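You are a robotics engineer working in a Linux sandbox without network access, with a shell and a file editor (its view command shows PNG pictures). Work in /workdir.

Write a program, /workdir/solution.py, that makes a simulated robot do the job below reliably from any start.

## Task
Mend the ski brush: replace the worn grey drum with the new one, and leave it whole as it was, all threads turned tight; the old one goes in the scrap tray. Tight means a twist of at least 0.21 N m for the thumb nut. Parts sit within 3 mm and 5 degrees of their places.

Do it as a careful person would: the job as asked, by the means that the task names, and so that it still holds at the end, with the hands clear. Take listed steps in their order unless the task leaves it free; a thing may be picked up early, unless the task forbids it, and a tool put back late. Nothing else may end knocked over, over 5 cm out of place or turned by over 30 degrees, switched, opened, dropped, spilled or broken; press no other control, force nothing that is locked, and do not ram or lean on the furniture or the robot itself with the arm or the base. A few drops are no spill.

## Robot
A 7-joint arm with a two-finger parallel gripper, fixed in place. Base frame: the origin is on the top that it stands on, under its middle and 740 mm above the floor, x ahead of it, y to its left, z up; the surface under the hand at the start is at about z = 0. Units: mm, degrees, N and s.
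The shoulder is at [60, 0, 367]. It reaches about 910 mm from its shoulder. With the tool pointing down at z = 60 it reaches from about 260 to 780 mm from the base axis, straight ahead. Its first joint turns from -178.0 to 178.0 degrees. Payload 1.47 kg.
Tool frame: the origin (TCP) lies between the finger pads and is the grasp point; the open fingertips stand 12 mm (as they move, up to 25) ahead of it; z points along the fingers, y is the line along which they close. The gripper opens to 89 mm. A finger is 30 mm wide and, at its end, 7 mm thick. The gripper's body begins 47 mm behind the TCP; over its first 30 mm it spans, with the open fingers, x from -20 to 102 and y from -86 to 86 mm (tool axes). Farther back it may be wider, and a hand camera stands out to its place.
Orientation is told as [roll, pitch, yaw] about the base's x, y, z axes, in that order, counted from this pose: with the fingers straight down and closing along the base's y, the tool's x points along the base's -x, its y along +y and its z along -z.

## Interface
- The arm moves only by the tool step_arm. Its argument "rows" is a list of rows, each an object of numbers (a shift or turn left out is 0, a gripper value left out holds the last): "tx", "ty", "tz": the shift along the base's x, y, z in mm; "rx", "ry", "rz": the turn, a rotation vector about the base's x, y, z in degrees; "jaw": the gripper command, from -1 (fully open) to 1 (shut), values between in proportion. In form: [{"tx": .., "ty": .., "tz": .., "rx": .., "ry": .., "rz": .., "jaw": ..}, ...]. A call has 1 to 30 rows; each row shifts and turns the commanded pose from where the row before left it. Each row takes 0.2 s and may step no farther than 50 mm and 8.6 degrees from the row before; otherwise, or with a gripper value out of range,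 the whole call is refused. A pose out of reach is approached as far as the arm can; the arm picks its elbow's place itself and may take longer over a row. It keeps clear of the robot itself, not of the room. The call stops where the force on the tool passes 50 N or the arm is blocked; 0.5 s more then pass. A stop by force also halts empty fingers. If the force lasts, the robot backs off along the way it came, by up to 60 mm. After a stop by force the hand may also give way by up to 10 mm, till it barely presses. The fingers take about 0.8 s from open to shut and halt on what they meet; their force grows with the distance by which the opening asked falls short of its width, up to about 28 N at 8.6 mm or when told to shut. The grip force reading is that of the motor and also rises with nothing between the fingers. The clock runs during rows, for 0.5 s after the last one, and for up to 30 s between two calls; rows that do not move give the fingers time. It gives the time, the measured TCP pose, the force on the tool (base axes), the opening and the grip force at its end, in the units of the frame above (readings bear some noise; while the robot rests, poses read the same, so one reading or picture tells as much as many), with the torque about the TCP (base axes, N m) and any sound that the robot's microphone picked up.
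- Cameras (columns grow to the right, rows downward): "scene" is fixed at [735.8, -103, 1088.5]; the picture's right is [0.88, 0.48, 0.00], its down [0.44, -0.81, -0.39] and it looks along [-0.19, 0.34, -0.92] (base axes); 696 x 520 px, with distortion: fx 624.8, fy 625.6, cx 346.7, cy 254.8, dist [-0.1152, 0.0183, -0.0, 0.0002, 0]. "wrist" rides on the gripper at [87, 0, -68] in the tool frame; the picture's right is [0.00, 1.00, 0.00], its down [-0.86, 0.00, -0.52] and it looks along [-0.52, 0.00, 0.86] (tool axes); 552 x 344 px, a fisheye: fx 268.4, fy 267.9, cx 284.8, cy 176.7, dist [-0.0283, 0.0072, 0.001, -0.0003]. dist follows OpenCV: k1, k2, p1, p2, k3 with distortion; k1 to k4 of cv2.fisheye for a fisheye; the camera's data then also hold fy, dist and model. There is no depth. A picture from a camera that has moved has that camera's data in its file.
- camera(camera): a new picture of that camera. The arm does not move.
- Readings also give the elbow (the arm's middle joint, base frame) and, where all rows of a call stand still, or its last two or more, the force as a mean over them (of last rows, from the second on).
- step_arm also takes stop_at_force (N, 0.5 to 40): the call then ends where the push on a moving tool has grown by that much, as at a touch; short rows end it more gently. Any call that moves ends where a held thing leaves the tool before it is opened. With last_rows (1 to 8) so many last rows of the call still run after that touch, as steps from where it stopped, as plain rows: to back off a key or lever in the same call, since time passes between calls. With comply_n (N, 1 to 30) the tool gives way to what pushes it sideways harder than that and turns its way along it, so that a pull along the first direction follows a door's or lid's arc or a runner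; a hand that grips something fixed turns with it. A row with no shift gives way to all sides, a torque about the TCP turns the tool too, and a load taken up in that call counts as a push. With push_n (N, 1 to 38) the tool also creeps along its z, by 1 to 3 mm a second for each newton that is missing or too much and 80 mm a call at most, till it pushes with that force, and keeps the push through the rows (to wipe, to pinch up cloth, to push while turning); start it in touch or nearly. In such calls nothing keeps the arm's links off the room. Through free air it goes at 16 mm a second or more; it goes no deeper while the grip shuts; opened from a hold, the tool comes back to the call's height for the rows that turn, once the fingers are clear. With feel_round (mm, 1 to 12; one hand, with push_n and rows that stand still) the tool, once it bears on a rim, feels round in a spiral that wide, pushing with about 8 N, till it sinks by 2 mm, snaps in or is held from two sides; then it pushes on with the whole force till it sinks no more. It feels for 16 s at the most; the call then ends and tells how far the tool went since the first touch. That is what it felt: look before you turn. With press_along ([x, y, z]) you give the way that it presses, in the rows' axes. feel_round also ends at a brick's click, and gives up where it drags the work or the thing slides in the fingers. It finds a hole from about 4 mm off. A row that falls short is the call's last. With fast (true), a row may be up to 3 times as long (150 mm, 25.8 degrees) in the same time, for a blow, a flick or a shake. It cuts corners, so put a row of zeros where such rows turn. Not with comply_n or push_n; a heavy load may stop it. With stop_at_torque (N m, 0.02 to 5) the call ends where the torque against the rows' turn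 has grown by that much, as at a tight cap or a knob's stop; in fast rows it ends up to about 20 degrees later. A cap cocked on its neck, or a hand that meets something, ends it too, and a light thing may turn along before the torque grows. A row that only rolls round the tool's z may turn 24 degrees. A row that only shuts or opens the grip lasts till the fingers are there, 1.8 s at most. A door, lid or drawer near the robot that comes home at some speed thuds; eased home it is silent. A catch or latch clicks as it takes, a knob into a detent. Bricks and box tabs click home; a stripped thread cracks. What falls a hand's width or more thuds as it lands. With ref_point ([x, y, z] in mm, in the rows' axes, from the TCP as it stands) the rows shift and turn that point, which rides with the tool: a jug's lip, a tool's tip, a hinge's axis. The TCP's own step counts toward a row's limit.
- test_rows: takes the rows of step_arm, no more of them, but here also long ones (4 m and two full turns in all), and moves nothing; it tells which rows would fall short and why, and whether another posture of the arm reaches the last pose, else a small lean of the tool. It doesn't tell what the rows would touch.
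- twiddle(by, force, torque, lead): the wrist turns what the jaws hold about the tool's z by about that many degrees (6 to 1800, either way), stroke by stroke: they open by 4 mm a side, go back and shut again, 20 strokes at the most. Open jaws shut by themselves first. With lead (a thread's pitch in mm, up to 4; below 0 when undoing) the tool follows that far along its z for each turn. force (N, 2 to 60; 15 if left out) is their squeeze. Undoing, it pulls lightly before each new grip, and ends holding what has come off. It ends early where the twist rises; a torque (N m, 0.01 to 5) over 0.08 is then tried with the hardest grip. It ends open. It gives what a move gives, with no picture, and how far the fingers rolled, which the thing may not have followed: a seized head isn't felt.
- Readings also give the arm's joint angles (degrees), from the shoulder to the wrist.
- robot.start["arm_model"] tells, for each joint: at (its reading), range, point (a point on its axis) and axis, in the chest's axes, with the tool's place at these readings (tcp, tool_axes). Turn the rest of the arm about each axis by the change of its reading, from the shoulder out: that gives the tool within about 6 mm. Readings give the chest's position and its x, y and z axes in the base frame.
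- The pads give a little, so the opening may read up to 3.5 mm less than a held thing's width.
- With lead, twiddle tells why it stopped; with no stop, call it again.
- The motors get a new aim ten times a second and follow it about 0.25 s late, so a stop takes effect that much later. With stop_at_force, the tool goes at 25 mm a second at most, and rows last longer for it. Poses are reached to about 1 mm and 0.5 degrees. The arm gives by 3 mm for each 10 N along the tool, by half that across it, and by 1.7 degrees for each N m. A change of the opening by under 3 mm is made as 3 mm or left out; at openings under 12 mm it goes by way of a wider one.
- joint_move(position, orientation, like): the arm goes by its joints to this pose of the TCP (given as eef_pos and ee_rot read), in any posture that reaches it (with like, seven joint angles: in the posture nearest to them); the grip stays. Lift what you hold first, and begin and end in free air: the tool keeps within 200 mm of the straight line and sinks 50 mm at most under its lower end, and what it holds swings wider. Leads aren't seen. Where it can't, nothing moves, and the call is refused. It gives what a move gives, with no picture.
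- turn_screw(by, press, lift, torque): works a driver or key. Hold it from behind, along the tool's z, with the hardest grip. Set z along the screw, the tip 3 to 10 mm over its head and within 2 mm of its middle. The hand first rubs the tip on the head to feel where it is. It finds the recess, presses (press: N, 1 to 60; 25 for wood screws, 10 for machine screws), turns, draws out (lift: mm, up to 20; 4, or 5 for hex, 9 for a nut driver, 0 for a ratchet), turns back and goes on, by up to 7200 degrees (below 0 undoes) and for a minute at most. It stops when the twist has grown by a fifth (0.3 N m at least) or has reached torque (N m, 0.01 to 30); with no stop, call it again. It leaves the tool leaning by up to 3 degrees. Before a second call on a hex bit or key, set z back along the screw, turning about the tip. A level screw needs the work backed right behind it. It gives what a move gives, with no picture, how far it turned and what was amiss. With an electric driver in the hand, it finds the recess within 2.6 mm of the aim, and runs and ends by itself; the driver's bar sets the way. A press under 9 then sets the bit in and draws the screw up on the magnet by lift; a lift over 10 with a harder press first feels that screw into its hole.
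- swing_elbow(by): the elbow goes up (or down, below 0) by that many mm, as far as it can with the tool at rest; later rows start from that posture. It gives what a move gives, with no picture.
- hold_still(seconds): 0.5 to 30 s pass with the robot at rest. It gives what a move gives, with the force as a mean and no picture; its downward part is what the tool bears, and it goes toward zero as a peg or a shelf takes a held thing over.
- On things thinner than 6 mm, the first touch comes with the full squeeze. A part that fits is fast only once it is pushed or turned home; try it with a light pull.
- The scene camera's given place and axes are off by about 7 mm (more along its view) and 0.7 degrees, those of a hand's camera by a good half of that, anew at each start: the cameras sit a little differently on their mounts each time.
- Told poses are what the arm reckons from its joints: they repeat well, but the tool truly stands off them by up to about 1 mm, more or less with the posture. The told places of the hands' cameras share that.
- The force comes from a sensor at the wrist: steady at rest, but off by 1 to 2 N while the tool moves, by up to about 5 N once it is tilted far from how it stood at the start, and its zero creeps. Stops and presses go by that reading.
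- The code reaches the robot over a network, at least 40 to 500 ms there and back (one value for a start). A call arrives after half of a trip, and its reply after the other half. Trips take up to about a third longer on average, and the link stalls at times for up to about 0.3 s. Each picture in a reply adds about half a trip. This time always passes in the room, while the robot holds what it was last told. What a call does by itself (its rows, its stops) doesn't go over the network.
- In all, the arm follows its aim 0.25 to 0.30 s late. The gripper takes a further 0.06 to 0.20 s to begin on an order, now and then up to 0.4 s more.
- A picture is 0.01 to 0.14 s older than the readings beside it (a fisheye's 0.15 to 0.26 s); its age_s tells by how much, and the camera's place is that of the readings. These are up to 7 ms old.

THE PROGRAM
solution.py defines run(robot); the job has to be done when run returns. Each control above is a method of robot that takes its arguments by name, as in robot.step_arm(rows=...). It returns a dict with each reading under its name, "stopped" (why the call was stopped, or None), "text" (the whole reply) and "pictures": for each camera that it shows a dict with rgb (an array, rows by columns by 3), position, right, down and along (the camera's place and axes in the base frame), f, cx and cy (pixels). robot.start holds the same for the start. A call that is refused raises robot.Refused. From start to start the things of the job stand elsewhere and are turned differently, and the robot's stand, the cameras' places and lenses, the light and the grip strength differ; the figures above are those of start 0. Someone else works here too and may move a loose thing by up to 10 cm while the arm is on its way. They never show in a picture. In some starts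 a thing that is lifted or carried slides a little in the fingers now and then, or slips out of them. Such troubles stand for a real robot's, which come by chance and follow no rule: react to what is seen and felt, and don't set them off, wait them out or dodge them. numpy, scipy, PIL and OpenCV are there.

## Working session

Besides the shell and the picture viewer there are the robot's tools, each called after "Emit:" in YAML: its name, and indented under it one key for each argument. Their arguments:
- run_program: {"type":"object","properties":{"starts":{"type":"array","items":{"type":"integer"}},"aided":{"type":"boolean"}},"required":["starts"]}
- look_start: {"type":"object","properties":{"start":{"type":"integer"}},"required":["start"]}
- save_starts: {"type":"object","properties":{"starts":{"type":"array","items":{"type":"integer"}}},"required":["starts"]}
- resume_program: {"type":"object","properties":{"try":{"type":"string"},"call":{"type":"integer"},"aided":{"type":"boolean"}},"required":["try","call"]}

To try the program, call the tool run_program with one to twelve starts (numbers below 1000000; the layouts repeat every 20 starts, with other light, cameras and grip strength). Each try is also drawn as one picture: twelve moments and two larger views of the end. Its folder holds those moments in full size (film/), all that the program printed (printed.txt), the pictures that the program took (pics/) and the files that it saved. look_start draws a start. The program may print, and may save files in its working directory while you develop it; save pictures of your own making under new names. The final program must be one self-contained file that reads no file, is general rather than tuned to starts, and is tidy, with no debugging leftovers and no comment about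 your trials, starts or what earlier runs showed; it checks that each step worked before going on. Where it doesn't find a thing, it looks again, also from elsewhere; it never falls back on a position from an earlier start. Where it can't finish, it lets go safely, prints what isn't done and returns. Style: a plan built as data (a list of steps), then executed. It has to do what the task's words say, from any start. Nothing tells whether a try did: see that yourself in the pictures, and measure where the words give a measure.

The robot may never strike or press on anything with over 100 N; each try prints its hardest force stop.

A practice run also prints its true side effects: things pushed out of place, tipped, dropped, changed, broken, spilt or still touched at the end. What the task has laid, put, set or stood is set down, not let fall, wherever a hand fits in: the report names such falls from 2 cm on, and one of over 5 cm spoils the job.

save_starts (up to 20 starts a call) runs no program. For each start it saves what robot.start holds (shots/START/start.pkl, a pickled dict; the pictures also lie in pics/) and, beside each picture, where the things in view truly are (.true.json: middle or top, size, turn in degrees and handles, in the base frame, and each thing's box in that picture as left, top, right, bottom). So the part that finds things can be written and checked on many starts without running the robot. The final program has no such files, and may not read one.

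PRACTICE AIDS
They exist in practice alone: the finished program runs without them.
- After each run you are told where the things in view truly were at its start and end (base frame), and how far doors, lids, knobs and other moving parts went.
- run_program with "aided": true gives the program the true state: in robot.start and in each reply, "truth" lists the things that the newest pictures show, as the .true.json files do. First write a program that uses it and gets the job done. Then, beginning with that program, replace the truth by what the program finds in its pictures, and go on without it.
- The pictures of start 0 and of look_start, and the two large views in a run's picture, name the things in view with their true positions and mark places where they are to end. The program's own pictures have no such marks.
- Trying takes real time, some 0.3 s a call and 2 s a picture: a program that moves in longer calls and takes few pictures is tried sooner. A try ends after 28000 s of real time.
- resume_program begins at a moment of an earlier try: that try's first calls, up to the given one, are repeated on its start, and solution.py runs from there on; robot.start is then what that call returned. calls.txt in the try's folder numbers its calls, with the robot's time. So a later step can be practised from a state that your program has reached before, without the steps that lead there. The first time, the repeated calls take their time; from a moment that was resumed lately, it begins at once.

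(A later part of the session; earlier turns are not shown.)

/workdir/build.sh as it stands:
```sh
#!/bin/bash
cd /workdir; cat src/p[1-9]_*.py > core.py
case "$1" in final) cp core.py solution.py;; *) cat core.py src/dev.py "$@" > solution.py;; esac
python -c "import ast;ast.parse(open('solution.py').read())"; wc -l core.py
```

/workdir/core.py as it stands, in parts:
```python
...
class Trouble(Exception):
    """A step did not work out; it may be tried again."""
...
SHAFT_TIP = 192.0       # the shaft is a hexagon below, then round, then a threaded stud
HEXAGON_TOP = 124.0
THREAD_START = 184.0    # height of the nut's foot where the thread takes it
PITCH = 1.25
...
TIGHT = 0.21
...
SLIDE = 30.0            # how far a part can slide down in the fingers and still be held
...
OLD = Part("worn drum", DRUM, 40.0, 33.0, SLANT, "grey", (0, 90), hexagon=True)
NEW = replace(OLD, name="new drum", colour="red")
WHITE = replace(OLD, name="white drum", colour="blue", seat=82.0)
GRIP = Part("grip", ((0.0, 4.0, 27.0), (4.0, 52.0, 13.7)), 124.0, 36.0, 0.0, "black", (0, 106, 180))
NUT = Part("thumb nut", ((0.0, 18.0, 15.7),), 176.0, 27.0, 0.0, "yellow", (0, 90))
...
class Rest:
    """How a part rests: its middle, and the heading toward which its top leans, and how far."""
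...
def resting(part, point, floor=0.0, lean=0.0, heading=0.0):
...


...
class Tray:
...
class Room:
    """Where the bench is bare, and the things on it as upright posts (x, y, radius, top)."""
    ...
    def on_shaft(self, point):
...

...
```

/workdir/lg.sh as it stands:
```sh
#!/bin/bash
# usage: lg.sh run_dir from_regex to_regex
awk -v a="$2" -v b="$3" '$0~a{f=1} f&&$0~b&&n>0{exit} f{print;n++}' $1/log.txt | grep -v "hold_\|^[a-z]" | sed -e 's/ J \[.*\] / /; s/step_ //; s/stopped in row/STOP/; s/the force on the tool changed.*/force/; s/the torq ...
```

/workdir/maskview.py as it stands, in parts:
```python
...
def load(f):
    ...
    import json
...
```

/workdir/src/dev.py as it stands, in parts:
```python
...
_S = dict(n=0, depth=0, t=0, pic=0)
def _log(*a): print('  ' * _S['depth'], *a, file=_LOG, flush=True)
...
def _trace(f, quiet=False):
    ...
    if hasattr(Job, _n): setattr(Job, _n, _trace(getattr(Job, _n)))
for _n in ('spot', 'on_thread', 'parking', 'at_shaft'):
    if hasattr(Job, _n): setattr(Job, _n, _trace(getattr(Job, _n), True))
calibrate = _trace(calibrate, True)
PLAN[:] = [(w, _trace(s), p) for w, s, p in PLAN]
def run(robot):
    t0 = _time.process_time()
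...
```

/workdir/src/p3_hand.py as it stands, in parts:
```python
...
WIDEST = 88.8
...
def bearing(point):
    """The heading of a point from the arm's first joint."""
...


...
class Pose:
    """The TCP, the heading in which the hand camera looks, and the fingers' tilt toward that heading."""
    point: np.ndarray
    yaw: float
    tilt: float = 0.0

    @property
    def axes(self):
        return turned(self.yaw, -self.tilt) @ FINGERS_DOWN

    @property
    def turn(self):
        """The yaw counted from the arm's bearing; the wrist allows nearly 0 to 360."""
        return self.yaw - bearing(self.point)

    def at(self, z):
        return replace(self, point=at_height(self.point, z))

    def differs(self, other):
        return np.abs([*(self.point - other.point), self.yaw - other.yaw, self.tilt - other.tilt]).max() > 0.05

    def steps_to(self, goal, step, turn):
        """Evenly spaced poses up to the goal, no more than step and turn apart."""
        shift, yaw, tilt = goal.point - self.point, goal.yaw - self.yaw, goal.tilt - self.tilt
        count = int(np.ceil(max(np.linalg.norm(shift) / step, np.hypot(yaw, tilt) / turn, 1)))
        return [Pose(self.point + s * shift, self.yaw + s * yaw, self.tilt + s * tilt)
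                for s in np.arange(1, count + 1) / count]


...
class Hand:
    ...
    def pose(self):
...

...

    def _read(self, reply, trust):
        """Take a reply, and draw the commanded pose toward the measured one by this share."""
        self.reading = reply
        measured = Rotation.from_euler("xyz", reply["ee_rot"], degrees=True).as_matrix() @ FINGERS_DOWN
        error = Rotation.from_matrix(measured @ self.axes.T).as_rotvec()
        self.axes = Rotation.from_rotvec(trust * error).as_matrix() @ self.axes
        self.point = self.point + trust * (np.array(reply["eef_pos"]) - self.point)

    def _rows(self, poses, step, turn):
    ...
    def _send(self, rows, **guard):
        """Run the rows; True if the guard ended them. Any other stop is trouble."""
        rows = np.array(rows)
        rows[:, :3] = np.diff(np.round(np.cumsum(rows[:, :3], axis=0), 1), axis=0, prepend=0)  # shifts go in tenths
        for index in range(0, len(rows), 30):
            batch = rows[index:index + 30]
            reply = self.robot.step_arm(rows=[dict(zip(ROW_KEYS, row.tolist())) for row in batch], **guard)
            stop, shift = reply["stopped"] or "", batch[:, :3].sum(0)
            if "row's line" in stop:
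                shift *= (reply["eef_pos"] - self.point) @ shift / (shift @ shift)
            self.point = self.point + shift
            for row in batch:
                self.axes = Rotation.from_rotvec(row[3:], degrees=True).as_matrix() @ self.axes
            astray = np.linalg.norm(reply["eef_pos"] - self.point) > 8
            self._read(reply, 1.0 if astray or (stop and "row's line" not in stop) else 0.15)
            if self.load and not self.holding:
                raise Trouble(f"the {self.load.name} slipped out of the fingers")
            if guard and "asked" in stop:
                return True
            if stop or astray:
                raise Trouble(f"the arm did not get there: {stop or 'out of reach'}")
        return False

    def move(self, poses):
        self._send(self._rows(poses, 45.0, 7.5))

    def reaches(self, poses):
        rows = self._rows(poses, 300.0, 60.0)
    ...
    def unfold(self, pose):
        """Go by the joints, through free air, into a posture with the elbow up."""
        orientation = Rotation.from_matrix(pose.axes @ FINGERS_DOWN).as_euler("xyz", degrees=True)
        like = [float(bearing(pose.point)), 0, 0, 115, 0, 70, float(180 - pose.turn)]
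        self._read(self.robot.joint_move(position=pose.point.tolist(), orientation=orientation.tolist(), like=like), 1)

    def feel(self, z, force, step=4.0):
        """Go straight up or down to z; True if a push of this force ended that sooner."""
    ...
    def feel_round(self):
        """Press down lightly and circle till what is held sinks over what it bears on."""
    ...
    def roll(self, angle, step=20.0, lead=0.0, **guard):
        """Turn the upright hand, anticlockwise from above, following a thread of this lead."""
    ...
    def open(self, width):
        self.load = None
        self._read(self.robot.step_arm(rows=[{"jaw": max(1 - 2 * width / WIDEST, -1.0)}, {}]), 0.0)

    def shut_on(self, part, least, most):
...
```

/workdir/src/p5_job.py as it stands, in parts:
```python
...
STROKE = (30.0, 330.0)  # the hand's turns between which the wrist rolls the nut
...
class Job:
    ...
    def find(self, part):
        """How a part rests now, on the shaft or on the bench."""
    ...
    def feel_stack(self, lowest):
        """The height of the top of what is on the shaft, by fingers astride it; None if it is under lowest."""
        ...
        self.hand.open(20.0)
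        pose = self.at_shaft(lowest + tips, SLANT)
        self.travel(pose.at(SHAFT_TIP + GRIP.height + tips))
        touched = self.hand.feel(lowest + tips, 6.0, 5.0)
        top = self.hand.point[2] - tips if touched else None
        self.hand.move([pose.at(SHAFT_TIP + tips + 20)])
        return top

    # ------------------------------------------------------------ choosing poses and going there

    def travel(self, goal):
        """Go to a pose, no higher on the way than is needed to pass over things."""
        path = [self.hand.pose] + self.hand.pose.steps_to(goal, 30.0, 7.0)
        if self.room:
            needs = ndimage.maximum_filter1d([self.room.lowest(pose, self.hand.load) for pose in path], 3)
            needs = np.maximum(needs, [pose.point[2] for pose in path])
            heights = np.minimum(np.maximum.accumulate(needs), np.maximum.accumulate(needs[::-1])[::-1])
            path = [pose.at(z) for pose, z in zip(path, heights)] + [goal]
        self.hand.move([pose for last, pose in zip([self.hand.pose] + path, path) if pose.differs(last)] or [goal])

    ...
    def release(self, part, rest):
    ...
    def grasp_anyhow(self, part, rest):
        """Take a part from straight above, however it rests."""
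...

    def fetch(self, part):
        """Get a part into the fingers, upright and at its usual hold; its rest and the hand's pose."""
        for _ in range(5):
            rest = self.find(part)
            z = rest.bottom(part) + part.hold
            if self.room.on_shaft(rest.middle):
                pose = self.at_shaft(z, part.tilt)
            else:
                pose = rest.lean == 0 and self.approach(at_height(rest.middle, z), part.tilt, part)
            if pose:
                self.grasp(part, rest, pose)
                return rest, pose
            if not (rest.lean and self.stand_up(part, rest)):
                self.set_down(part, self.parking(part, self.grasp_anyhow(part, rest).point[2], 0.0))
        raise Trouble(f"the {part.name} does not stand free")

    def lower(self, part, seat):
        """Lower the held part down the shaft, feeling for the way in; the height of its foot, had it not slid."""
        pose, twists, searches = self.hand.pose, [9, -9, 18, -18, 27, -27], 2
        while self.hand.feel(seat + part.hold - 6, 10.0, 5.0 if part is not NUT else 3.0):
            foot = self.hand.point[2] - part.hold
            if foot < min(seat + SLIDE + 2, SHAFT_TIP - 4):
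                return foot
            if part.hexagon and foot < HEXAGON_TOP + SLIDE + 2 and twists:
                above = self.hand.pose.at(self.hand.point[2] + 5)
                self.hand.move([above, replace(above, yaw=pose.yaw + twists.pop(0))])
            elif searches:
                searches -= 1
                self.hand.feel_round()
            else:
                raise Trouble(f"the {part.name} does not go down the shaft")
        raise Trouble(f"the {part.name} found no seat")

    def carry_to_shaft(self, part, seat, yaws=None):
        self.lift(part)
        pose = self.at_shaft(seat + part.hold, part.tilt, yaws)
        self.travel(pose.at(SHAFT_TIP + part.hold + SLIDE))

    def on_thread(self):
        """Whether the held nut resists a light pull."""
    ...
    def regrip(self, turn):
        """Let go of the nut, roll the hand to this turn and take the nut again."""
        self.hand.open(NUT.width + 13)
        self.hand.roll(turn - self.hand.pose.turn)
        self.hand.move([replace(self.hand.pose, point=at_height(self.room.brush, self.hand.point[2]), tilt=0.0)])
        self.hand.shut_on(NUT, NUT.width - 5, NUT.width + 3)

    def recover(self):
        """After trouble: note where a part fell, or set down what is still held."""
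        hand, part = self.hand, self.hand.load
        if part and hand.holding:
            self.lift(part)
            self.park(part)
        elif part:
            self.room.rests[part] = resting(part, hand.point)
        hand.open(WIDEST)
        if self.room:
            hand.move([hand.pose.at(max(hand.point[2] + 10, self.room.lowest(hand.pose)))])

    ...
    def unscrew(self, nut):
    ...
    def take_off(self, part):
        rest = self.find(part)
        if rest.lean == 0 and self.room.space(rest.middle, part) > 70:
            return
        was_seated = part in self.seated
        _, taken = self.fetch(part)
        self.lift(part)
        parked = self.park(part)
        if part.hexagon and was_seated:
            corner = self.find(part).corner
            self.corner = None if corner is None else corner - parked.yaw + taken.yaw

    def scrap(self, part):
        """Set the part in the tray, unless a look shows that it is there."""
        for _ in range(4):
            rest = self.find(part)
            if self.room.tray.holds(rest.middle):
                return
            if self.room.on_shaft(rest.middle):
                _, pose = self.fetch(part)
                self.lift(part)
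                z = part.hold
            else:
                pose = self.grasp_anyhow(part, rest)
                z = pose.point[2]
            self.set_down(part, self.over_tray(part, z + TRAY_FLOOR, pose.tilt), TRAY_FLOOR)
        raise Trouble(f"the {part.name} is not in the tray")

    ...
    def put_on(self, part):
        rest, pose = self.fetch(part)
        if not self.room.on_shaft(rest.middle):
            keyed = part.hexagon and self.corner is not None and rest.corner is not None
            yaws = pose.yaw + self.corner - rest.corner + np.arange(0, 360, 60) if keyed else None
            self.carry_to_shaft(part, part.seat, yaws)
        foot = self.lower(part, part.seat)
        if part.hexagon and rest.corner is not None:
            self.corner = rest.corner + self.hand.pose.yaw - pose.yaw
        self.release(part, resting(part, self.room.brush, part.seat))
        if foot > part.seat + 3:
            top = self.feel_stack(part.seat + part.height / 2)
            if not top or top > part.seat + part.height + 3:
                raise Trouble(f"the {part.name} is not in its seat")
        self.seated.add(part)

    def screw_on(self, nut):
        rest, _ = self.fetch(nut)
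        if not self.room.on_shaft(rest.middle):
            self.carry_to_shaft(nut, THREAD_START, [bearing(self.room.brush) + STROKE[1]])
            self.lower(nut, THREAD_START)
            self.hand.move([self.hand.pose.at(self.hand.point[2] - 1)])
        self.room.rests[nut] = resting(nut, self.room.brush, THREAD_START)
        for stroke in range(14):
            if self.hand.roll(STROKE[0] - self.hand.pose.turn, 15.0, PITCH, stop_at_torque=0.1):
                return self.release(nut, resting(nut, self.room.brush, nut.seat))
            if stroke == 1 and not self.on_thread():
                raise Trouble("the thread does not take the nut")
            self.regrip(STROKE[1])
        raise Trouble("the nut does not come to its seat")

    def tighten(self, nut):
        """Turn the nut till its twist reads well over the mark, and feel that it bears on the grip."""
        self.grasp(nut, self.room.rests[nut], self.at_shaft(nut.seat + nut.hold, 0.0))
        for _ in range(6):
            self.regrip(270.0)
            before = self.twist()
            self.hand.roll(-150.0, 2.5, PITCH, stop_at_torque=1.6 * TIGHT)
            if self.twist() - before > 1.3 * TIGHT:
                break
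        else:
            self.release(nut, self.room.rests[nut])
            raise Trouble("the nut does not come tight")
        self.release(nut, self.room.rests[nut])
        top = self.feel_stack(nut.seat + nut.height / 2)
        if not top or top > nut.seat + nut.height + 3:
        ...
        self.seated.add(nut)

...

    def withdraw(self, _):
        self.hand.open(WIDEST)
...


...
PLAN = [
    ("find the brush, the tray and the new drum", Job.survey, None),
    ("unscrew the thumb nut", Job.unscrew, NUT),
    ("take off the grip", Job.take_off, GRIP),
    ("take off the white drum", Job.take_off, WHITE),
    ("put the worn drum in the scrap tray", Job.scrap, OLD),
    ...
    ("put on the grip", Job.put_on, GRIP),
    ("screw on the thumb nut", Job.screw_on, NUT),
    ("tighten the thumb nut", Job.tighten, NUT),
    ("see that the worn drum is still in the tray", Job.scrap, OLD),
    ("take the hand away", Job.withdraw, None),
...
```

```bash
cd /workdir; python - <<'E'
s=open('src/p3_hand.py').read()
s=s.replace("else 0.15)","else 0.08)")
s=s.replace('''        self._read(self.robot.joint_move(position=pose.point.tolist(), orientation=orientation.tolist(), like=like), 1)
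''','''        reply = self.robot.joint_move(position=pose.point.tolist(), orientation=orientation.tolist(), like=like)
        self.point, self.axes = pose.point, pose.axes
        self._read(reply, float(np.linalg.norm(reply["eef_pos"] - pose.point) > 3))
''')
s=s.replace('''    def move(self, poses):
        self._send(self._rows(poses, 45.0, 7.5))
''','''    def move(self, poses):
        poses = [pose for last, pose in zip([self.pose] + poses, poses) if pose.differs(last)]
        self._send(self._rows(poses, 45.0, 7.5))
''')
s=s.replace("        rows = np.array(rows)\n","        rows = np.reshape(rows, (-1, 6))\n")
s=s.replace(".max() > 0.05",".max() > 0.2")
s=s.replace('''        self.load = None
        self._read(self.robot.step_arm(rows=[{"jaw": max(1 - 2 * width / WIDEST, -1.0)}, {}]), 0.0)
''','''        self.load, width = None, min(width, WIDEST)
        if abs(self.reading["opening"] - width) > 3:
            self._read(self.robot.step_arm(rows=[{"jaw": 1 - 2 * width / WIDEST}]), 0.0)
''')
s=s.replace('''    def _read(self''','''    @property
    def twist(self):
        return self.reading["moment"][2]

    def _read(self''')
open('src/p3_hand.py','w').write(s)

s=open('src/p5_job.py').read()
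s=s.replace("self.hand.move([pose for last, pose in zip([self.hand.pose] + path, path) if pose.differs(last)] or [goal])","self.hand.move(path)")
a=s.index("    def lower(self"); b=s.index("    def carry_to_shaft")
s=s[:a]+'''    def lower(self, part, seat):
        """Lower the held part down the shaft, feeling for the way in; the height of its foot, had it not slid."""
        hand, goal = self.hand, seat + part.hold - 6
        yaw, twists, searches = hand.pose.yaw, [7, -7, 14, -14, 21, -21, 28, -28], 2
        while hand.feel(goal, 10.0, 3.0 if part is NUT else 5.0):
            if hand.point[2] - part.hold > SHAFT_TIP - 4 and searches:
                searches -= 1
                hand.feel_round()
                continue
            if seat + 3 < hand.point[2] - part.hold < THREAD_START:
                hand.feel(goal, 24.0, 3.0)
            if hand.point[2] - part.hold < min(seat + SLIDE + 2, SHAFT_TIP - 4):
                break
            if not (part.hexagon and twists and hand.point[2] - part.hold < THREAD_START):
                raise Trouble(f"the {part.name} does not go down the shaft")
            hand.move([hand.pose.at(max(hand.point[2], HEXAGON_TOP + part.hold) + 3)])
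            hand.move([replace(hand.pose, yaw=yaw + twists.pop(0))])
        return hand.point[2] - part.hold

'''+s[b:]
a=s.index("    def screw_on(self"); b=s.index("    def withdraw")
s=s[:a]+'''    def screw_on(self, nut):
        rest, _ = self.fetch(nut)
        if not self.room.on_shaft(rest.middle):
            self.carry_to_shaft(nut, THREAD_START, [bearing(self.room.brush) + STROKE[1]])
            self.lower(nut, THREAD_START)
            self.hand.move([self.hand.pose.at(self.hand.point[2] - 1)])
        for stroke in range(14):
            if self.hand.roll(STROKE[0] - self.hand.pose.turn, 15.0, PITCH, stop_at_torque=0.1) and self.tighten():
                break
            if stroke == 1 and not self.on_thread():
                raise Trouble("the thread does not take the nut")
            self.regrip(STROKE[1])
        else:
            raise Trouble("the nut does not come tight")
        self.release(nut, resting(nut, self.room.brush, nut.seat))
        if not self.in_seat(nut):
            self.unscrew(nut)
            raise Trouble("the nut came tight before it was down")
        self.seated.add(nut)

'''+s[b:]
s=s.replace('''    def recover(self):''','''    def tighten(self):
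        """Turn the nut on by small steps; whether its twist came to read well over the mark."""
        self.regrip(270.0)
        for _ in range(40):
            self.hand.roll(-2.0)
            if self.hand.twist - self.idle_twist > 1.7 * TIGHT:
                return True
        return False

    def recover(self):''')
s=s.replace('''        self.hand.shut_on(NUT, NUT.width - 5, NUT.width + 3)
''','''        idle = self.hand.twist
        self.hand.shut_on(NUT, NUT.width - 5, NUT.width + 3)
        return idle
''').replace('''roll the hand to this turn and take the nut again."""''','''roll the hand to this turn and take it again; the empty hand's twist reading."""''')
s=s.replace("        self.regrip(270.0)\n        for _ in range(40)","        idle = self.regrip(270.0)\n        for _ in range(40)").replace("self.idle_twist","idle")
s=s.replace('''        if foot > part.seat + 3:
            top = self.feel_stack(part.seat + part.height / 2)
            if not top or top > part.seat + part.height + 3:
                raise Trouble(f"the {part.name} is not in its seat")
''','''        if abs(foot - part.seat) > 3 and not self.in_seat(part):
            raise Trouble(f"the {part.name} is not in its seat")
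''')
s=s.replace('''    # ------------------------------------------------------------ choosing poses''','''    def in_seat(self, part):
        top = self.feel_stack(part.seat + part.height / 2)
        return top is not None and top < part.seat + part.height + 3

    # ------------------------------------------------------------ choosing poses''')
s=s.replace('''    ("screw on the thumb nut", Job.screw_on, NUT),
    ("tighten the thumb nut", Job.tighten, NUT),
''','''    ("screw the thumb nut on tight", Job.screw_on, NUT),
''')
s=s.replace("    def fetch(self, part):","    def fetch(self, part, rest=None):").replace('''        for _ in range(5):
            rest = self.find(part)
''','''        for _ in range(5):
            rest = rest or self.find(part)
''').replace('''self.grasp_anyhow(part, rest).point[2], 0.0))
''','''self.grasp_anyhow(part, rest).point[2], 0.0))
            rest = None
''').replace("_, taken = self.fetch(part)","_, taken = self.fetch(part, rest)").replace("                _, pose = self.fetch(part)","                _, pose = self.fetch(part, rest)")
open('src/p5_job.py','w').write(s)

s=open('src/dev.py').read()
s=s.replace("for _n in ('spot', 'on_thread',","for _n in ('tighten', 'spot', 'on_thread',")
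s=s.replace("PLAN[:] = [(w, _trace(s), p) for w, s, p in PLAN]\n",'''_PARTS = {p.name: p for p in (OLD, NEW, WHITE, GRIP, NUT)}
def _dump(job, name):
    if not job.room: return
    room = dict(job.room.__dict__); room['rests'] = {p.name: r.__dict__ for p, r in room['rests'].items()}; room['tray'] = room['tray'].__dict__
    _pickle.dump(dict(room=room, mount=job.mount, seated=[p.name for p in job.seated], corner=job.corner, point=job.hand.point, axes=job.hand.axes, n=_S['n']), open(name, 'wb'))
def _load(robot, name):
    d = _pickle.load(open(name, 'rb')); job = Job(robot); job.mount = d['mount']; job.corner = d['corner']; job.seated = {_PARTS[n] for n in d['seated']}
    job.hand.point, job.hand.axes = d['point'], d['axes']; job.room = Room.__new__(Room); job.room.__dict__.update(d['room'])
    job.room.rests = {_PARTS[n]: Rest(**r) for n, r in d['room']['rests'].items()}; job.room.tray = Tray(**d['room']['tray']); _S['n'] = d['n']
    return job
def _saving(k, f):
    def g(job, part):
        if ('saved', k) not in _S: _S['saved', k] = 1; _dump(job, f'state{k}.pkl'); _log('STEP', k, 'after call', _S['n'])
        return f(job, part)
    return g
PLAN[:] = [(w, _saving(k, _trace(s)), p) for k, (w, s, p) in enumerate(PLAN)]
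''')
open('src/dev.py','w').write(s)
E
./build.sh
```

```text
1085 core.py
```

Emit:
run_program:
  starts: [2,5,7,17,19,4]
  aided: true

```text
start 2: the program ran to its end; ended at 585 s after 329 calls; force stops 0; side effects: none; picture: runs/012_start2/film.png
truly, at the start (base frame, mm): new drum middle [606.0, 101.0, 21.0], turned -95.0 degrees; white nylon drum middle [480.0, 270.0, 103.0], turned 0.0 degrees; brush grip middle [480.0, 270.0, 150.0], turned 0.0 degrees; thumb nut middle [480.0, 270.0, 185.0], turned 0.0 degrees; worn grey drum middle [480.0, 270.0, 61.0], turned 0.0 degrees; roto scrap top [250.0, 310.0, 4.0], turned 0.0 degrees
truly, at the end (base frame, mm): new drum middle [480.0, 270.0, 61.0], turned -62.0 degrees; white nylon drum middle [480.0, 270.0, 103.0], turned 176.0 degrees; brush grip middle [480.0, 269.0, 150.0], turned -24.0 degrees; thumb nut middle [480.0, 270.0, 185.0], turned 123.0 degrees; worn grey drum middle [247.0, 310.0, 25.0], turned -13.0 degrees; roto scrap top [250.0, 310.0, 4.0], turned 0.0 degrees; scrap tray middle [250.0, 310.0, 13.0], turned 0.0 degrees
put on the white drum: the white drum is no longer where it was seen
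The brush is mended and the worn drum is in the scrap tray.
t 585.0 calls 329 pics 32 cpu 19

start 5: the program ran to its end; ended at 580 s after 311 calls; force stops 0; side effects: none; picture: runs/012_start5/film.png
truly, at the start (base frame, mm): new drum middle [511.0, -263.0, 21.0], turned 107.0 degrees; white nylon drum middle [460.0, -148.0, 103.0], turned -45.0 degrees; brush grip middle [460.0, -148.0, 150.0], turned -45.0 degrees; thumb nut middle [460.0, -148.0, 185.0], turned -45.0 degrees; worn grey drum middle [460.0, -148.0, 61.0], turned -45.0 degrees; roto scrap top [325.0, 43.0, 4.0], turned -45.0 degrees; scrap tray middle [325.0, 43.0, 13.0], turned -45.0 degrees
truly, at the end (base frame, mm): new drum middle [460.0, -149.0, 61.0], turned 76.0 degrees; white nylon drum middle [460.0, -148.0, 103.0], turned -45.0 degrees; brush grip middle [460.0, -148.0, 150.0], turned -45.0 degrees; thumb nut middle [460.0, -148.0, 185.0], turned 71.0 degrees; worn grey drum middle [324.0, 44.0, 25.0], turned -32.0 degrees; roto scrap top [325.0, 43.0, 4.0], turned -45.0 degrees; scrap tray middle [325.0, 43.0, 13.0], turned -45.0 degrees
The brush is mended and the worn drum is in the scrap tray.
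t 580.4 calls 311 pics 29 cpu 14

start 7: the program ran to its end; ended at 606 s after 329 calls; force stops 0; side effects: none; picture: runs/012_start7/film.png
truly, at the start (base frame, mm): new drum middle [533.0, 136.0, 21.0], turned -95.0 degrees; white nylon drum middle [430.0, 120.0, 103.0], turned 0.0 degrees; brush grip middle [430.0, 120.0, 150.0], turned 0.0 degrees; thumb nut middle [430.0, 120.0, 185.0], turned 0.0 degrees; worn grey drum middle [430.0, 120.0, 61.0], turned 0.0 degrees; roto scrap top [200.0, 160.0, 4.0], turned 0.0 degrees; scrap tray middle [200.0, 160.0, 13.0], turned 0.0 degrees; purple grip wax tin middle [10.0, 490.0, 28.0], turned 54.0 degrees
truly, at the end (base frame, mm): new drum middle [430.0, 120.0, 61.0], turned 57.0 degrees; white nylon drum middle [430.0, 120.0, 103.0], turned 0.0 degrees; brush grip middle [430.0, 120.0, 150.0], turned -11.0 degrees; thumb nut middle [430.0, 120.0, 185.0], turned -86.0 degrees; worn grey drum middle [195.0, 159.0, 25.0], turned 174.0 degrees; roto scrap top [200.0, 160.0, 4.0], turned 0.0 degrees; scrap tray middle [200.0, 160.0, 13.0], turned 0.0 degrees
put on the white drum: the white drum slipped out of the fingers
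The brush is mended and the worn drum is in the scrap tray.
t 606.1 calls 329 pics 32 cpu 17

start 17: the program ran to its end; ended at 710 s after 430 calls; force stops 0; side effects: none; picture: runs/012_start17/film.png
truly, at the start (base frame, mm): new drum middle [129.0, -271.0, 21.0], turned 0.0 degrees; white nylon drum middle [170.0, -380.0, 103.0], turned -90.0 degrees; brush grip middle [170.0, -380.0, 150.0], turned -90.0 degrees; thumb nut middle [170.0, -380.0, 185.0], turned -90.0 degrees; worn grey drum middle [170.0, -380.0, 61.0], turned -90.0 degrees; roto scrap top [210.0, -150.0, 4.0], turned -90.0 degrees
truly, at the end (base frame, mm): new drum middle [170.0, -380.0, 61.0], turned 90.0 degrees; white nylon drum middle [170.0, -380.0, 103.0], turned 89.0 degrees; brush grip middle [170.0, -380.0, 150.0], turned -111.0 degrees; thumb nut middle [170.0, -380.0, 185.0], turned 28.0 degrees; worn grey drum middle [211.0, -147.0, 25.0], turned -91.0 degrees; roto scrap top [210.0, -150.0, 4.0], turned -90.0 degrees; scrap tray middle [210.0, -150.0, 13.0], turned -90.0 degrees
put the worn drum in the scrap tray: the worn drum is out of reach
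see that the worn drum is still in the tray: the worn drum is out of reach
The brush is mended and the worn drum is in the scrap tray.
t 710.2 calls 430 pics 47 cpu 25

start 19: the program ran to its end; ended at 623 s after 347 calls; force stops 0; side effects: none; picture: runs/012_start19/film.png
truly, at the start (base frame, mm): new drum middle [88.0, 408.0, 21.0], turned -37.0 degrees; white nylon drum middle [184.0, 424.0, 103.0], turned 45.0 degrees; brush grip middle [184.0, 424.0, 150.0], turned 45.0 degrees; thumb nut middle [184.0, 424.0, 185.0], turned 45.0 degrees; worn grey drum middle [184.0, 424.0, 61.0], turned 45.0 degrees; roto scrap top [-7.0, 290.0, 4.0], turned 45.0 degrees; leaflet middle [94.0, 717.0, 133.0], turned 42.0 degrees
truly, at the end (base frame, mm): new drum middle [184.0, 424.0, 61.0], turned 163.0 degrees; white nylon drum middle [184.0, 425.0, 103.0], turned -135.0 degrees; brush grip middle [184.0, 425.0, 150.0], turned 47.0 degrees; thumb nut middle [184.0, 424.0, 185.0], turned 128.0 degrees; worn grey drum middle [-10.0, 290.0, 25.0], turned -170.0 degrees; roto scrap top [-7.0, 290.0, 4.0], turned 45.0 degrees; scrap tray middle [-7.0, 290.0, 13.0], turned 45.0 degrees
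see that the worn drum is still in the tray: the worn drum is out of reach
The brush is mended and the worn drum is in the scrap tray.
t 622.5 calls 347 pics 37 cpu 22

start 4: the program ran to its end; ended at 717 s after 402 calls; force stops 0; side effects: none; picture: runs/012_start4/film.png
truly, at the start (base frame, mm): new drum middle [283.0, 172.0, 21.0], turned -175.0 degrees; white nylon drum middle [380.0, 270.0, 103.0], turned 0.0 degrees; brush grip middle [380.0, 270.0, 150.0], turned 0.0 degrees; thumb nut middle [380.0, 270.0, 185.0], turned 0.0 degrees; worn grey drum middle [380.0, 270.0, 61.0], turned 0.0 degrees; roto scrap top [150.0, 310.0, 4.0], turned 0.0 degrees
truly, at the end (base frame, mm): new drum middle [380.0, 270.0, 61.0], turned -120.0 degrees; white nylon drum middle [380.0, 270.0, 103.0], turned 60.0 degrees; brush grip middle [380.0, 270.0, 150.0], turned 19.0 degrees; thumb nut middle [380.0, 270.0, 185.0], turned -68.0 degrees; worn grey drum middle [146.0, 305.0, 25.0], turned 6.0 degrees; roto scrap top [150.0, 310.0, 4.0], turned 0.0 degrees; scrap tray middle [150.0, 310.0, 13.0], turned 0.0 degrees
unscrew the thumb nut: the thumb nut is caught
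unscrew the thumb nut: the thumb nut slipped out of the fingers
unscrew the thumb nut: the thumb nut slipped out of the fingers
put on the white drum: the white drum slipped out of the fingers
The brush is mended and the worn drum is in the scrap tray.
t 716.9 calls 402 pics 44 cpu 18
```

```bash
cd /workdir; for s in 17 19 4 2 5 7; do echo == $s; awk '/^ > scrap/{f=1} /^ > (put_on|withdraw)/{f=0} f' runs/012_start$s/log.txt | grep "spot\|camera\|examine\|<!" | sed -e 's/new\[.*old/old/; s/white\[.*old/old/; s/^ *//' | cut -c1-110 | head -$([ $s = 17 ] && echo 50 || echo 24); done
```

```text
== 17
# 154 camera wrist pic 13 old[211.0, -147.0, 134.0]y-91.0t0
> examine  worn drum [ 210.5 -147.7   25. ]
# 162 camera wrist pic 14 old[211.0, -147.0, 25.0]y-91.0t0
< spot Rest([  82.7 -111.7   27.5] l90 h98 cNone)
< examine Rest([  82.7 -111.7   27.5] l90 h98 cNone)
<! grasp_anyhow Trouble('the worn drum is out of reach')
<! scrap Trouble('the worn drum is out of reach')
> examine  worn drum [  82.7 -111.7   27.5]
# 188 camera scene pic 15 old[211.0, -147.0, 25.0]y-91.0t0
< spot Rest([529.9  38.2  21. ] l0 h67 cNone)
> examine  worn drum [529.9  38.2  21. ]
# 192 camera wrist pic 16 old[211.0, -147.0, 25.0]y-91.0t0
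< spot None
# 196 camera wrist pic 17 old[211.0, -147.0, 25.0]y-91.0t0
< spot None
# 199 camera wrist pic 18 old[211.0, -147.0, 25.0]y-91.0t0
< spot Rest([-165.3  -79.9   27.5] l90 h95 cNone)
> examine  worn drum [-165.3  -79.9   27.5]
# 203 camera wrist pic 19 old[211.0, -147.0, 25.0]y-91.0t0
< spot None
# 207 camera wrist pic 20 old[211.0, -147.0, 25.0]y-91.0t0
< spot None
# 210 camera wrist pic 21 old[211.0, -147.0, 25.0]y-91.0t0
< spot Rest([ 210.6 -149.9   31.5] l90 h167 cNone)
> examine  worn drum [ 210.6 -149.9   31.5]
# 215 camera wrist pic 22 old[211.0, -147.0, 25.0]y-91.0t0
< spot Rest([ 209.9 -147.1   25. ] l0 h5 cNone)
# 221 camera wrist pic 23 old[211.0, -147.0, 25.0]y-91.0t0
< spot Rest([ 209.7 -147.    25. ] l0 h9 cNone)
< examine Rest([ 209.8 -147.    25. ] l0 h7 cNone)
> examine  worn drum [ 209.8 -147.    25. ]
# 378 camera wrist pic 39 old[211.0, -147.0, 25.0]y-91.0t0
< spot Rest([ 156.4 -306.9   27.5] l90 h150 cNone)
# 383 camera wrist pic 40 old[211.0, -147.0, 25.0]y-91.0t0
< spot Rest([ 321.3 -269.    27.5] l90 h101 cNone)
# 387 camera wrist pic 41 old[211.0, -147.0, 25.0]y-91.0t0
< spot Rest([ 220.6 -155.4   31.5] l90 h66 cNone)
# 391 camera wrist pic 42 old[211.0, -147.0, 25.0]y-91.0t0
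< spot Rest([  70.3 -114.3   27.5] l90 h93 cNone)
< examine Rest([  70.3 -114.3   27.5] l90 h93 cNone)
<! grasp_anyhow Trouble('the worn drum is out of reach')
<! scrap Trouble('the worn drum is out of reach')
> examine  worn drum [  70.3 -114.3   27.5]
# 411 camera wrist pic 43 old[211.0, -147.0, 25.0]y-91.0t0
< spot None
# 416 camera wrist pic 44 old[211.0, -147.0, 25.0]y-91.0t0
< spot None
# 417 camera scene pic 45 old[211.0, -147.0, 25.0]y-91.0t0
< spot Rest([ 196.1 -154.    31.5] l90 h130 cNone)
> examine  worn drum [ 196.1 -154.    31.5]
== 19
# 153 camera wrist pic 13 old[-9.0, 289.0, 134.0]y-166.0t0
> examine  worn drum [ -8.9 289.5  25. ]
# 161 camera wrist pic 14 old[-10.0, 290.0, 25.0]y-170.0t0
< spot None
# 165 camera wrist pic 15 old[-10.0, 290.0, 25.0]y-170.0t0
< spot Rest([-10.4 289.4  25. ] l0 h5 cNone)
# 169 camera wrist pic 16 old[-10.0, 290.0, 25.0]y-170.0t0
< spot Rest([-11.1 290.4  25. ] l0 h53 cNone)
< examine Rest([-10.7 289.9  25. ] l0 h29 cNone)
> examine  worn drum [-10.7 289.9  25. ]
# 312 camera wrist pic 29 old[-10.0, 290.0, 25.0]y-170.0t0
< spot Rest([-32.2 568.9  27.5] l90 h11 cNone)
# 316 camera wrist pic 30 old[-10.0, 290.0, 25.0]y-170.0t0
< spot Rest([-12.6 299.9  31.5] l90 h108 cNone)
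# 320 camera wrist pic 31 old[-10.0, 290.0, 25.0]y-170.0t0
< spot Rest([-12.5 291.5  25. ] l0 h28 cNone)
# 324 camera wrist pic 32 old[-10.0, 290.0, 25.0]y-170.0t0
< spot Rest([-33.6 570.6  27.5] l90 h5 cNone)
< examine Rest([-32.9 569.7  27.5] l90 h8 cNone)
<! grasp_anyhow Trouble('the worn drum is out of reach')
<! scrap Trouble('the worn drum is out of reach')
> examine  worn drum [-32.9 569.7  27.5]
# 330 camera wrist pic 33 old[-10.0, 290.0, 25.0]y-170.0t0
< spot None
== 4
# 226 camera wrist pic 25 old[146.0, 304.0, 135.0]y6.0t0
> examine  worn drum [146. 305.  25.]
# 234 camera wrist pic 26 old[146.0, 305.0, 25.0]y6.0t0
< spot Rest([146.4 304.5  25. ] l0 h5 cNone)
# 238 camera wrist pic 27 old[146.0, 305.0, 25.0]y6.0t0
< spot Rest([145.7 303.4  25. ] l0 h-10 cNone)
< examine Rest([146.  303.9  25. ] l0 h-3 cNone)
> examine  worn drum [146.  303.9  25. ]
# 396 camera wrist pic 43 old[146.0, 305.0, 25.0]y6.0t0
< spot Rest([145.3 303.   25. ] l0 h-1 cNone)
# 400 camera wrist pic 44 nut[380.0, 270.0, 185.0]y-68.0t180 old[146.0, 305.0, 25.0]y6.0t0
< spot Rest([146.5 304.2  25. ] l0 h2 cNone)
< examine Rest([145.9 303.6  25. ] l0 h0 cNone)
== 2
# 152 camera wrist pic 13 old[247.0, 310.0, 135.0]y-13.0t0
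> examine  worn drum [247.9 311.1  25. ]
# 160 camera wrist pic 14 old[247.0, 310.0, 25.0]y-13.0t0
< spot Rest([247.8 310.4  25. ] l0 h3 cNone)
# 164 camera wrist pic 15 old[247.0, 310.0, 25.0]y-13.0t0
< spot Rest([245.9 312.7  25. ] l0 h-1 cNone)
< examine Rest([246.9 311.6  25. ] l0 h1 cNone)
> examine  worn drum [246.9 311.6  25. ]
# 323 camera wrist pic 31 old[247.0, 310.0, 25.0]y-13.0t0
< spot Rest([245.7 312.1  25. ] l0 h-5 cNone)
# 327 camera wrist pic 32 old[247.0, 310.0, 25.0]y-13.0t0
< spot Rest([247.9 310.4  25. ] l0 h9 cNone)
< examine Rest([246.8 311.2  25. ] l0 h2 cNone)
== 5
# 153 camera wrist pic 13 old[324.0, 44.0, 135.0]y-33.0t0
> examine  worn drum [324.4  44.3  25. ]
# 161 camera wrist pic 14 old[324.0, 44.0, 25.0]y-32.0t0
< spot Rest([324.2  43.5  25. ] l0 h6 cNone)
# 165 camera wrist pic 15 old[324.0, 44.0, 25.0]y-32.0t0
< spot Rest([324.9  46.1  21. ] l0 h-53 cNone)
< examine Rest([324.5  44.8  23. ] l0 h-24 cNone)
> examine  worn drum [324.5  44.8  23. ]
# 305 camera wrist pic 28 old[324.0, 44.0, 25.0]y-32.0t0
< spot Rest([323.5  46.6  25. ] l0 h-1 cNone)
# 309 camera wrist pic 29 old[324.0, 44.0, 25.0]y-32.0t0
< spot Rest([324.1  43.8  25. ] l0 h6 cNone)
< examine Rest([323.8  45.2  25. ] l0 h3 cNone)
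== 7
# 153 camera wrist pic 13 old[195.0, 159.0, 135.0]y172.0t0
> examine  worn drum [195.3 160.   25. ]
# 162 camera wrist pic 14 old[195.0, 159.0, 25.0]y174.0t0
< spot Rest([193.4 159.   25. ] l0 h1 cNone)
# 167 camera wrist pic 15 old[195.0, 159.0, 25.0]y174.0t0
< spot Rest([194.8 158.7  25. ] l0 h19 cNone)
< examine Rest([194.1 158.9  25. ] l0 h10 cNone)
> examine  worn drum [194.1 158.9  25. ]
# 323 camera wrist pic 31 old[195.0, 159.0, 25.0]y174.0t0
< spot Rest([194.5 158.8  21. ] l0 h-19 cNone)
# 327 camera wrist pic 32 old[195.0, 159.0, 25.0]y174.0t0
< spot Rest([195.2 158.6  25. ] l0 h-2 cNone)
< examine Rest([194.8 158.7  23. ] l0 h-10 cNone)
```

```bash
cd /workdir; ./lg.sh runs/012_start4 "> unscrew" "> take_off" | grep -v "{n: 1}\|{n: 2}" | tail -n +14 | head -60 | cut -c1-150
```

```text
< on_thread True
# 58 {n: 15} t 90.4 [379.4, 269.7, 206.0] [0.0, 0.0, 70.1] F [-0.2, 0.0, 0.0] Mz 0.0 op 44.5 
# 60 {n: 16} t 95.8 [379.7, 269.6, 207.2] [0.0, 0.0, 10.2] F [-0.2, 0.1, 0.2] Mz -0.02 op 31.2 
< on_thread True
# 66 {n: 16} t 105.2 [379.7, 269.9, 207.2] [0.1, 0.0, 70.0] F [-0.3, 0.2, -0.1] Mz 0.01 op 44.0 
# 68 {n: 16} t 111.3 [379.9, 269.8, 208.3] [0.0, 0.0, 10.1] F [-0.2, 0.1, 0.0] Mz 0.0 op 31.2 
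< on_thread True
# 74 {n: 15} t 120.7 [379.5, 269.6, 208.4] [0.0, 0.2, 70.0] F [-0.2, 0.0, -0.1] Mz 0.0 op 44.0 
# 76 {n: 16} t 126.2 [379.6, 269.6, 209.6] [-0.1, 0.2, 10.4] F [-0.1, 0.8, 0.9] Mz 0.01 op 31.2 
< on_thread True
# 82 {n: 16} t 135.8 [379.6, 269.4, 210.0] [0.0, 0.0, 70.1] F [-0.2, 0.0, 0.0] Mz -0.01 op 44.0 
# 84 {n: 16} t 141.5 [379.5, 269.7, 211.0] [0.0, 0.0, 10.4] F [-0.1, 0.0, 0.2] Mz -0.03 op 31.2 
< on_thread True
# 90 {n: 16} t 151.1 [379.8, 269.4, 210.7] [0.1, -0.1, 70.0] F [-0.3, 0.0, -0.1] Mz 0.0 op 44.0 
# 92 {n: 16} t 156.6 [379.7, 269.7, 211.7] [0.2, 0.2, 10.2] F [-0.7, 0.0, 0.4] Mz -0.04 op 30.7 
< on_thread True
# 98 {n: 16} t 166.2 [379.7, 269.7, 212.2] [0.1, 0.1, 70.0] F [-0.2, 0.1, 0.1] Mz -0.01 op 44.0 
# 100 {n: 16} t 171.8 [379.7, 269.8, 213.7] [0.1, 0.1, 10.3] F [-0.3, 0.2, 0.2] Mz 0.01 op 30.7 
< on_thread False
> lift  thumb nut
# 105 {force: 18.0, n: 3} t 177.4 [381.9, 271.0, 218.7] [0.2, -0.3, 10.2] F [-0.6, -0.4, 9.1] Mz 0.0 op 30.7 STOP 3: force
> release  thumb nut Rest([379.8 269.8 200.7] l0.0 h0 cNone)
SOUND [heard: thud]
<! lift Trouble(the thumb nut is caught)
<! unscrew Trouble(the thumb nut is caught)
> recover 
> unscrew  thumb nut
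> find  thumb nut
> feel_stack  185.0
< at_shaft Pose([379.6 269.7 213.3] d280 t42)
# 112 {n: 10} t 187.7 [379.8, 269.8, 267.4] [0.0, -42.0, -40.1] F [-0.4, 0.4, -0.2] Mz -0.03 op 19.5 
# 113 {force: 6.0, n: 12} t 190.8 [379.4, 269.2, 208.8] [-0.1, -42.1, -40.0] F [-0.3, 0.3, 0.2] Mz -0.03 op 19.5 
> examine  thumb nut [379.8 269.8 200.7]
# 116 {n: 9} t 194.5 [414.1, 241.1, 166.6] [0.2, -0.2, -39.8] F [-0.2, 0.1, 0.2] Mz 0.0 op 19.5 
# 118 camera wrist pic 11 new[283.0, 172.0, 21.0]y-175.0t0 white[380.0, 270.0, 103.0]y0.0t0 grip[380.0, 270.0, 150.0]y0.0t0 nut[716.0, 156.0, 9.0]y-13
< spot None
# 120 {n: 30} t 203.1 [345.0, 298.5, 166.8] [0.1, -0.1, 140.5] F [-0.4, 0.2, 0.3] Mz 0.0 op 19.5 
# 122 camera wrist pic 12 new[283.0, 172.0, 21.0]y-175.0t0 white[380.0, 270.0, 103.0]y0.0t0 grip[380.0, 270.0, 150.0]y0.0t0 nut[716.0, 156.0, 9.0]y-13
< spot None
# 123 camera scene pic 13 new[283.0, 172.0, 21.0]y-175.0t0 white[380.0, 270.0, 103.0]y0.0t0 grip[380.0, 270.0, 150.0]y0.0t0 nut[716.0, 156.0, 9.0]y-13
< spot Rest([717.3 139.7   9. ] l0.0 h0 c-6.2)
> examine  thumb nut [717.3 139.7   9. ]
# 125 {n: 16} t 209.5 [705.5, 183.0, 126.9] [0.3, -0.1, 105.9] F [-0.2, 0.4, 0.3] Mz 0.01 op 19.5 
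# 127 camera wrist pic 14 new[283.0, 172.0, 21.0]y-175.0t0 white[380.0, 270.0, 103.0]y0.0t0 grip[380.0, 270.0, 150.0]y0.0t0 nut[716.0, 156.0, 9.0]y-13
< spot Rest([715.5 156.3   9. ] l0.0 h0 c11.3)
# 129 {n: 26} t 217.3 [728.5, 113.0, 126.4] [-0.1, -0.1, -72.6] F [-0.3, -0.1, -0.1] Mz -0.01 op 19.5 
# 131 camera wrist pic 15 nut[716.0, 156.0, 9.0]y-130.0t180
< spot Rest([715.5 156.1   9. ] l0.0 h0 c-4.3)
< examine Rest([715.5 156.2   9. ] l0.0 h0 c3.5)
< find Rest([715.5 156.2   9. ] l0.0 h0 c3.5)
> grasp  thumb nut Rest([715.5 156.2   9. ] l0.0 h0 c3.5) Pose([715.5 156.2  27. ] d280 t0)
# 134 {n: 4} t 222.4 [715.2, 156.3, 54.9] [-0.3, -0.1, -66.8] F [-0.3, 0.1, 0.2] Mz 0.0 op 61.1 
# 136 camera wrist pic 16 nut[716.0, 156.0, 9.0]y-130.0t180
# 137 {force: 6.0, n: 7} t 226.0 [715.7, 155.6, 24.8] [-0.2, 0.0, -66.8] F [0.0, 0.2, 0.1] Mz -0.01 op 61.1 
> lift  thumb nut
# 139 {force: 18.0, n: 3} t 228.9 [715.4, 156.1, 39.1] [-0.2, 0.0, -66.4] F [-0.2, 0.0, -0.1] Mz -0.02 op 32.0 
< parking Pose([534.9 200.6  27. ] d280 t0)
> set_down  thumb nut Pose([534.9 200.6  27. ] d280 t0)
# 141 {n: 8} t 230.9 [628.5, 176.6, 59.4] [0.1, -0.2, -61.9] F [-0.1, 0.1, 0.2] Mz 0.0 op 0.0 STOP 5: the held thing left the tool; the commanded pose
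<! set_down Trouble(the thumb nut slipped out of the fingers)
```

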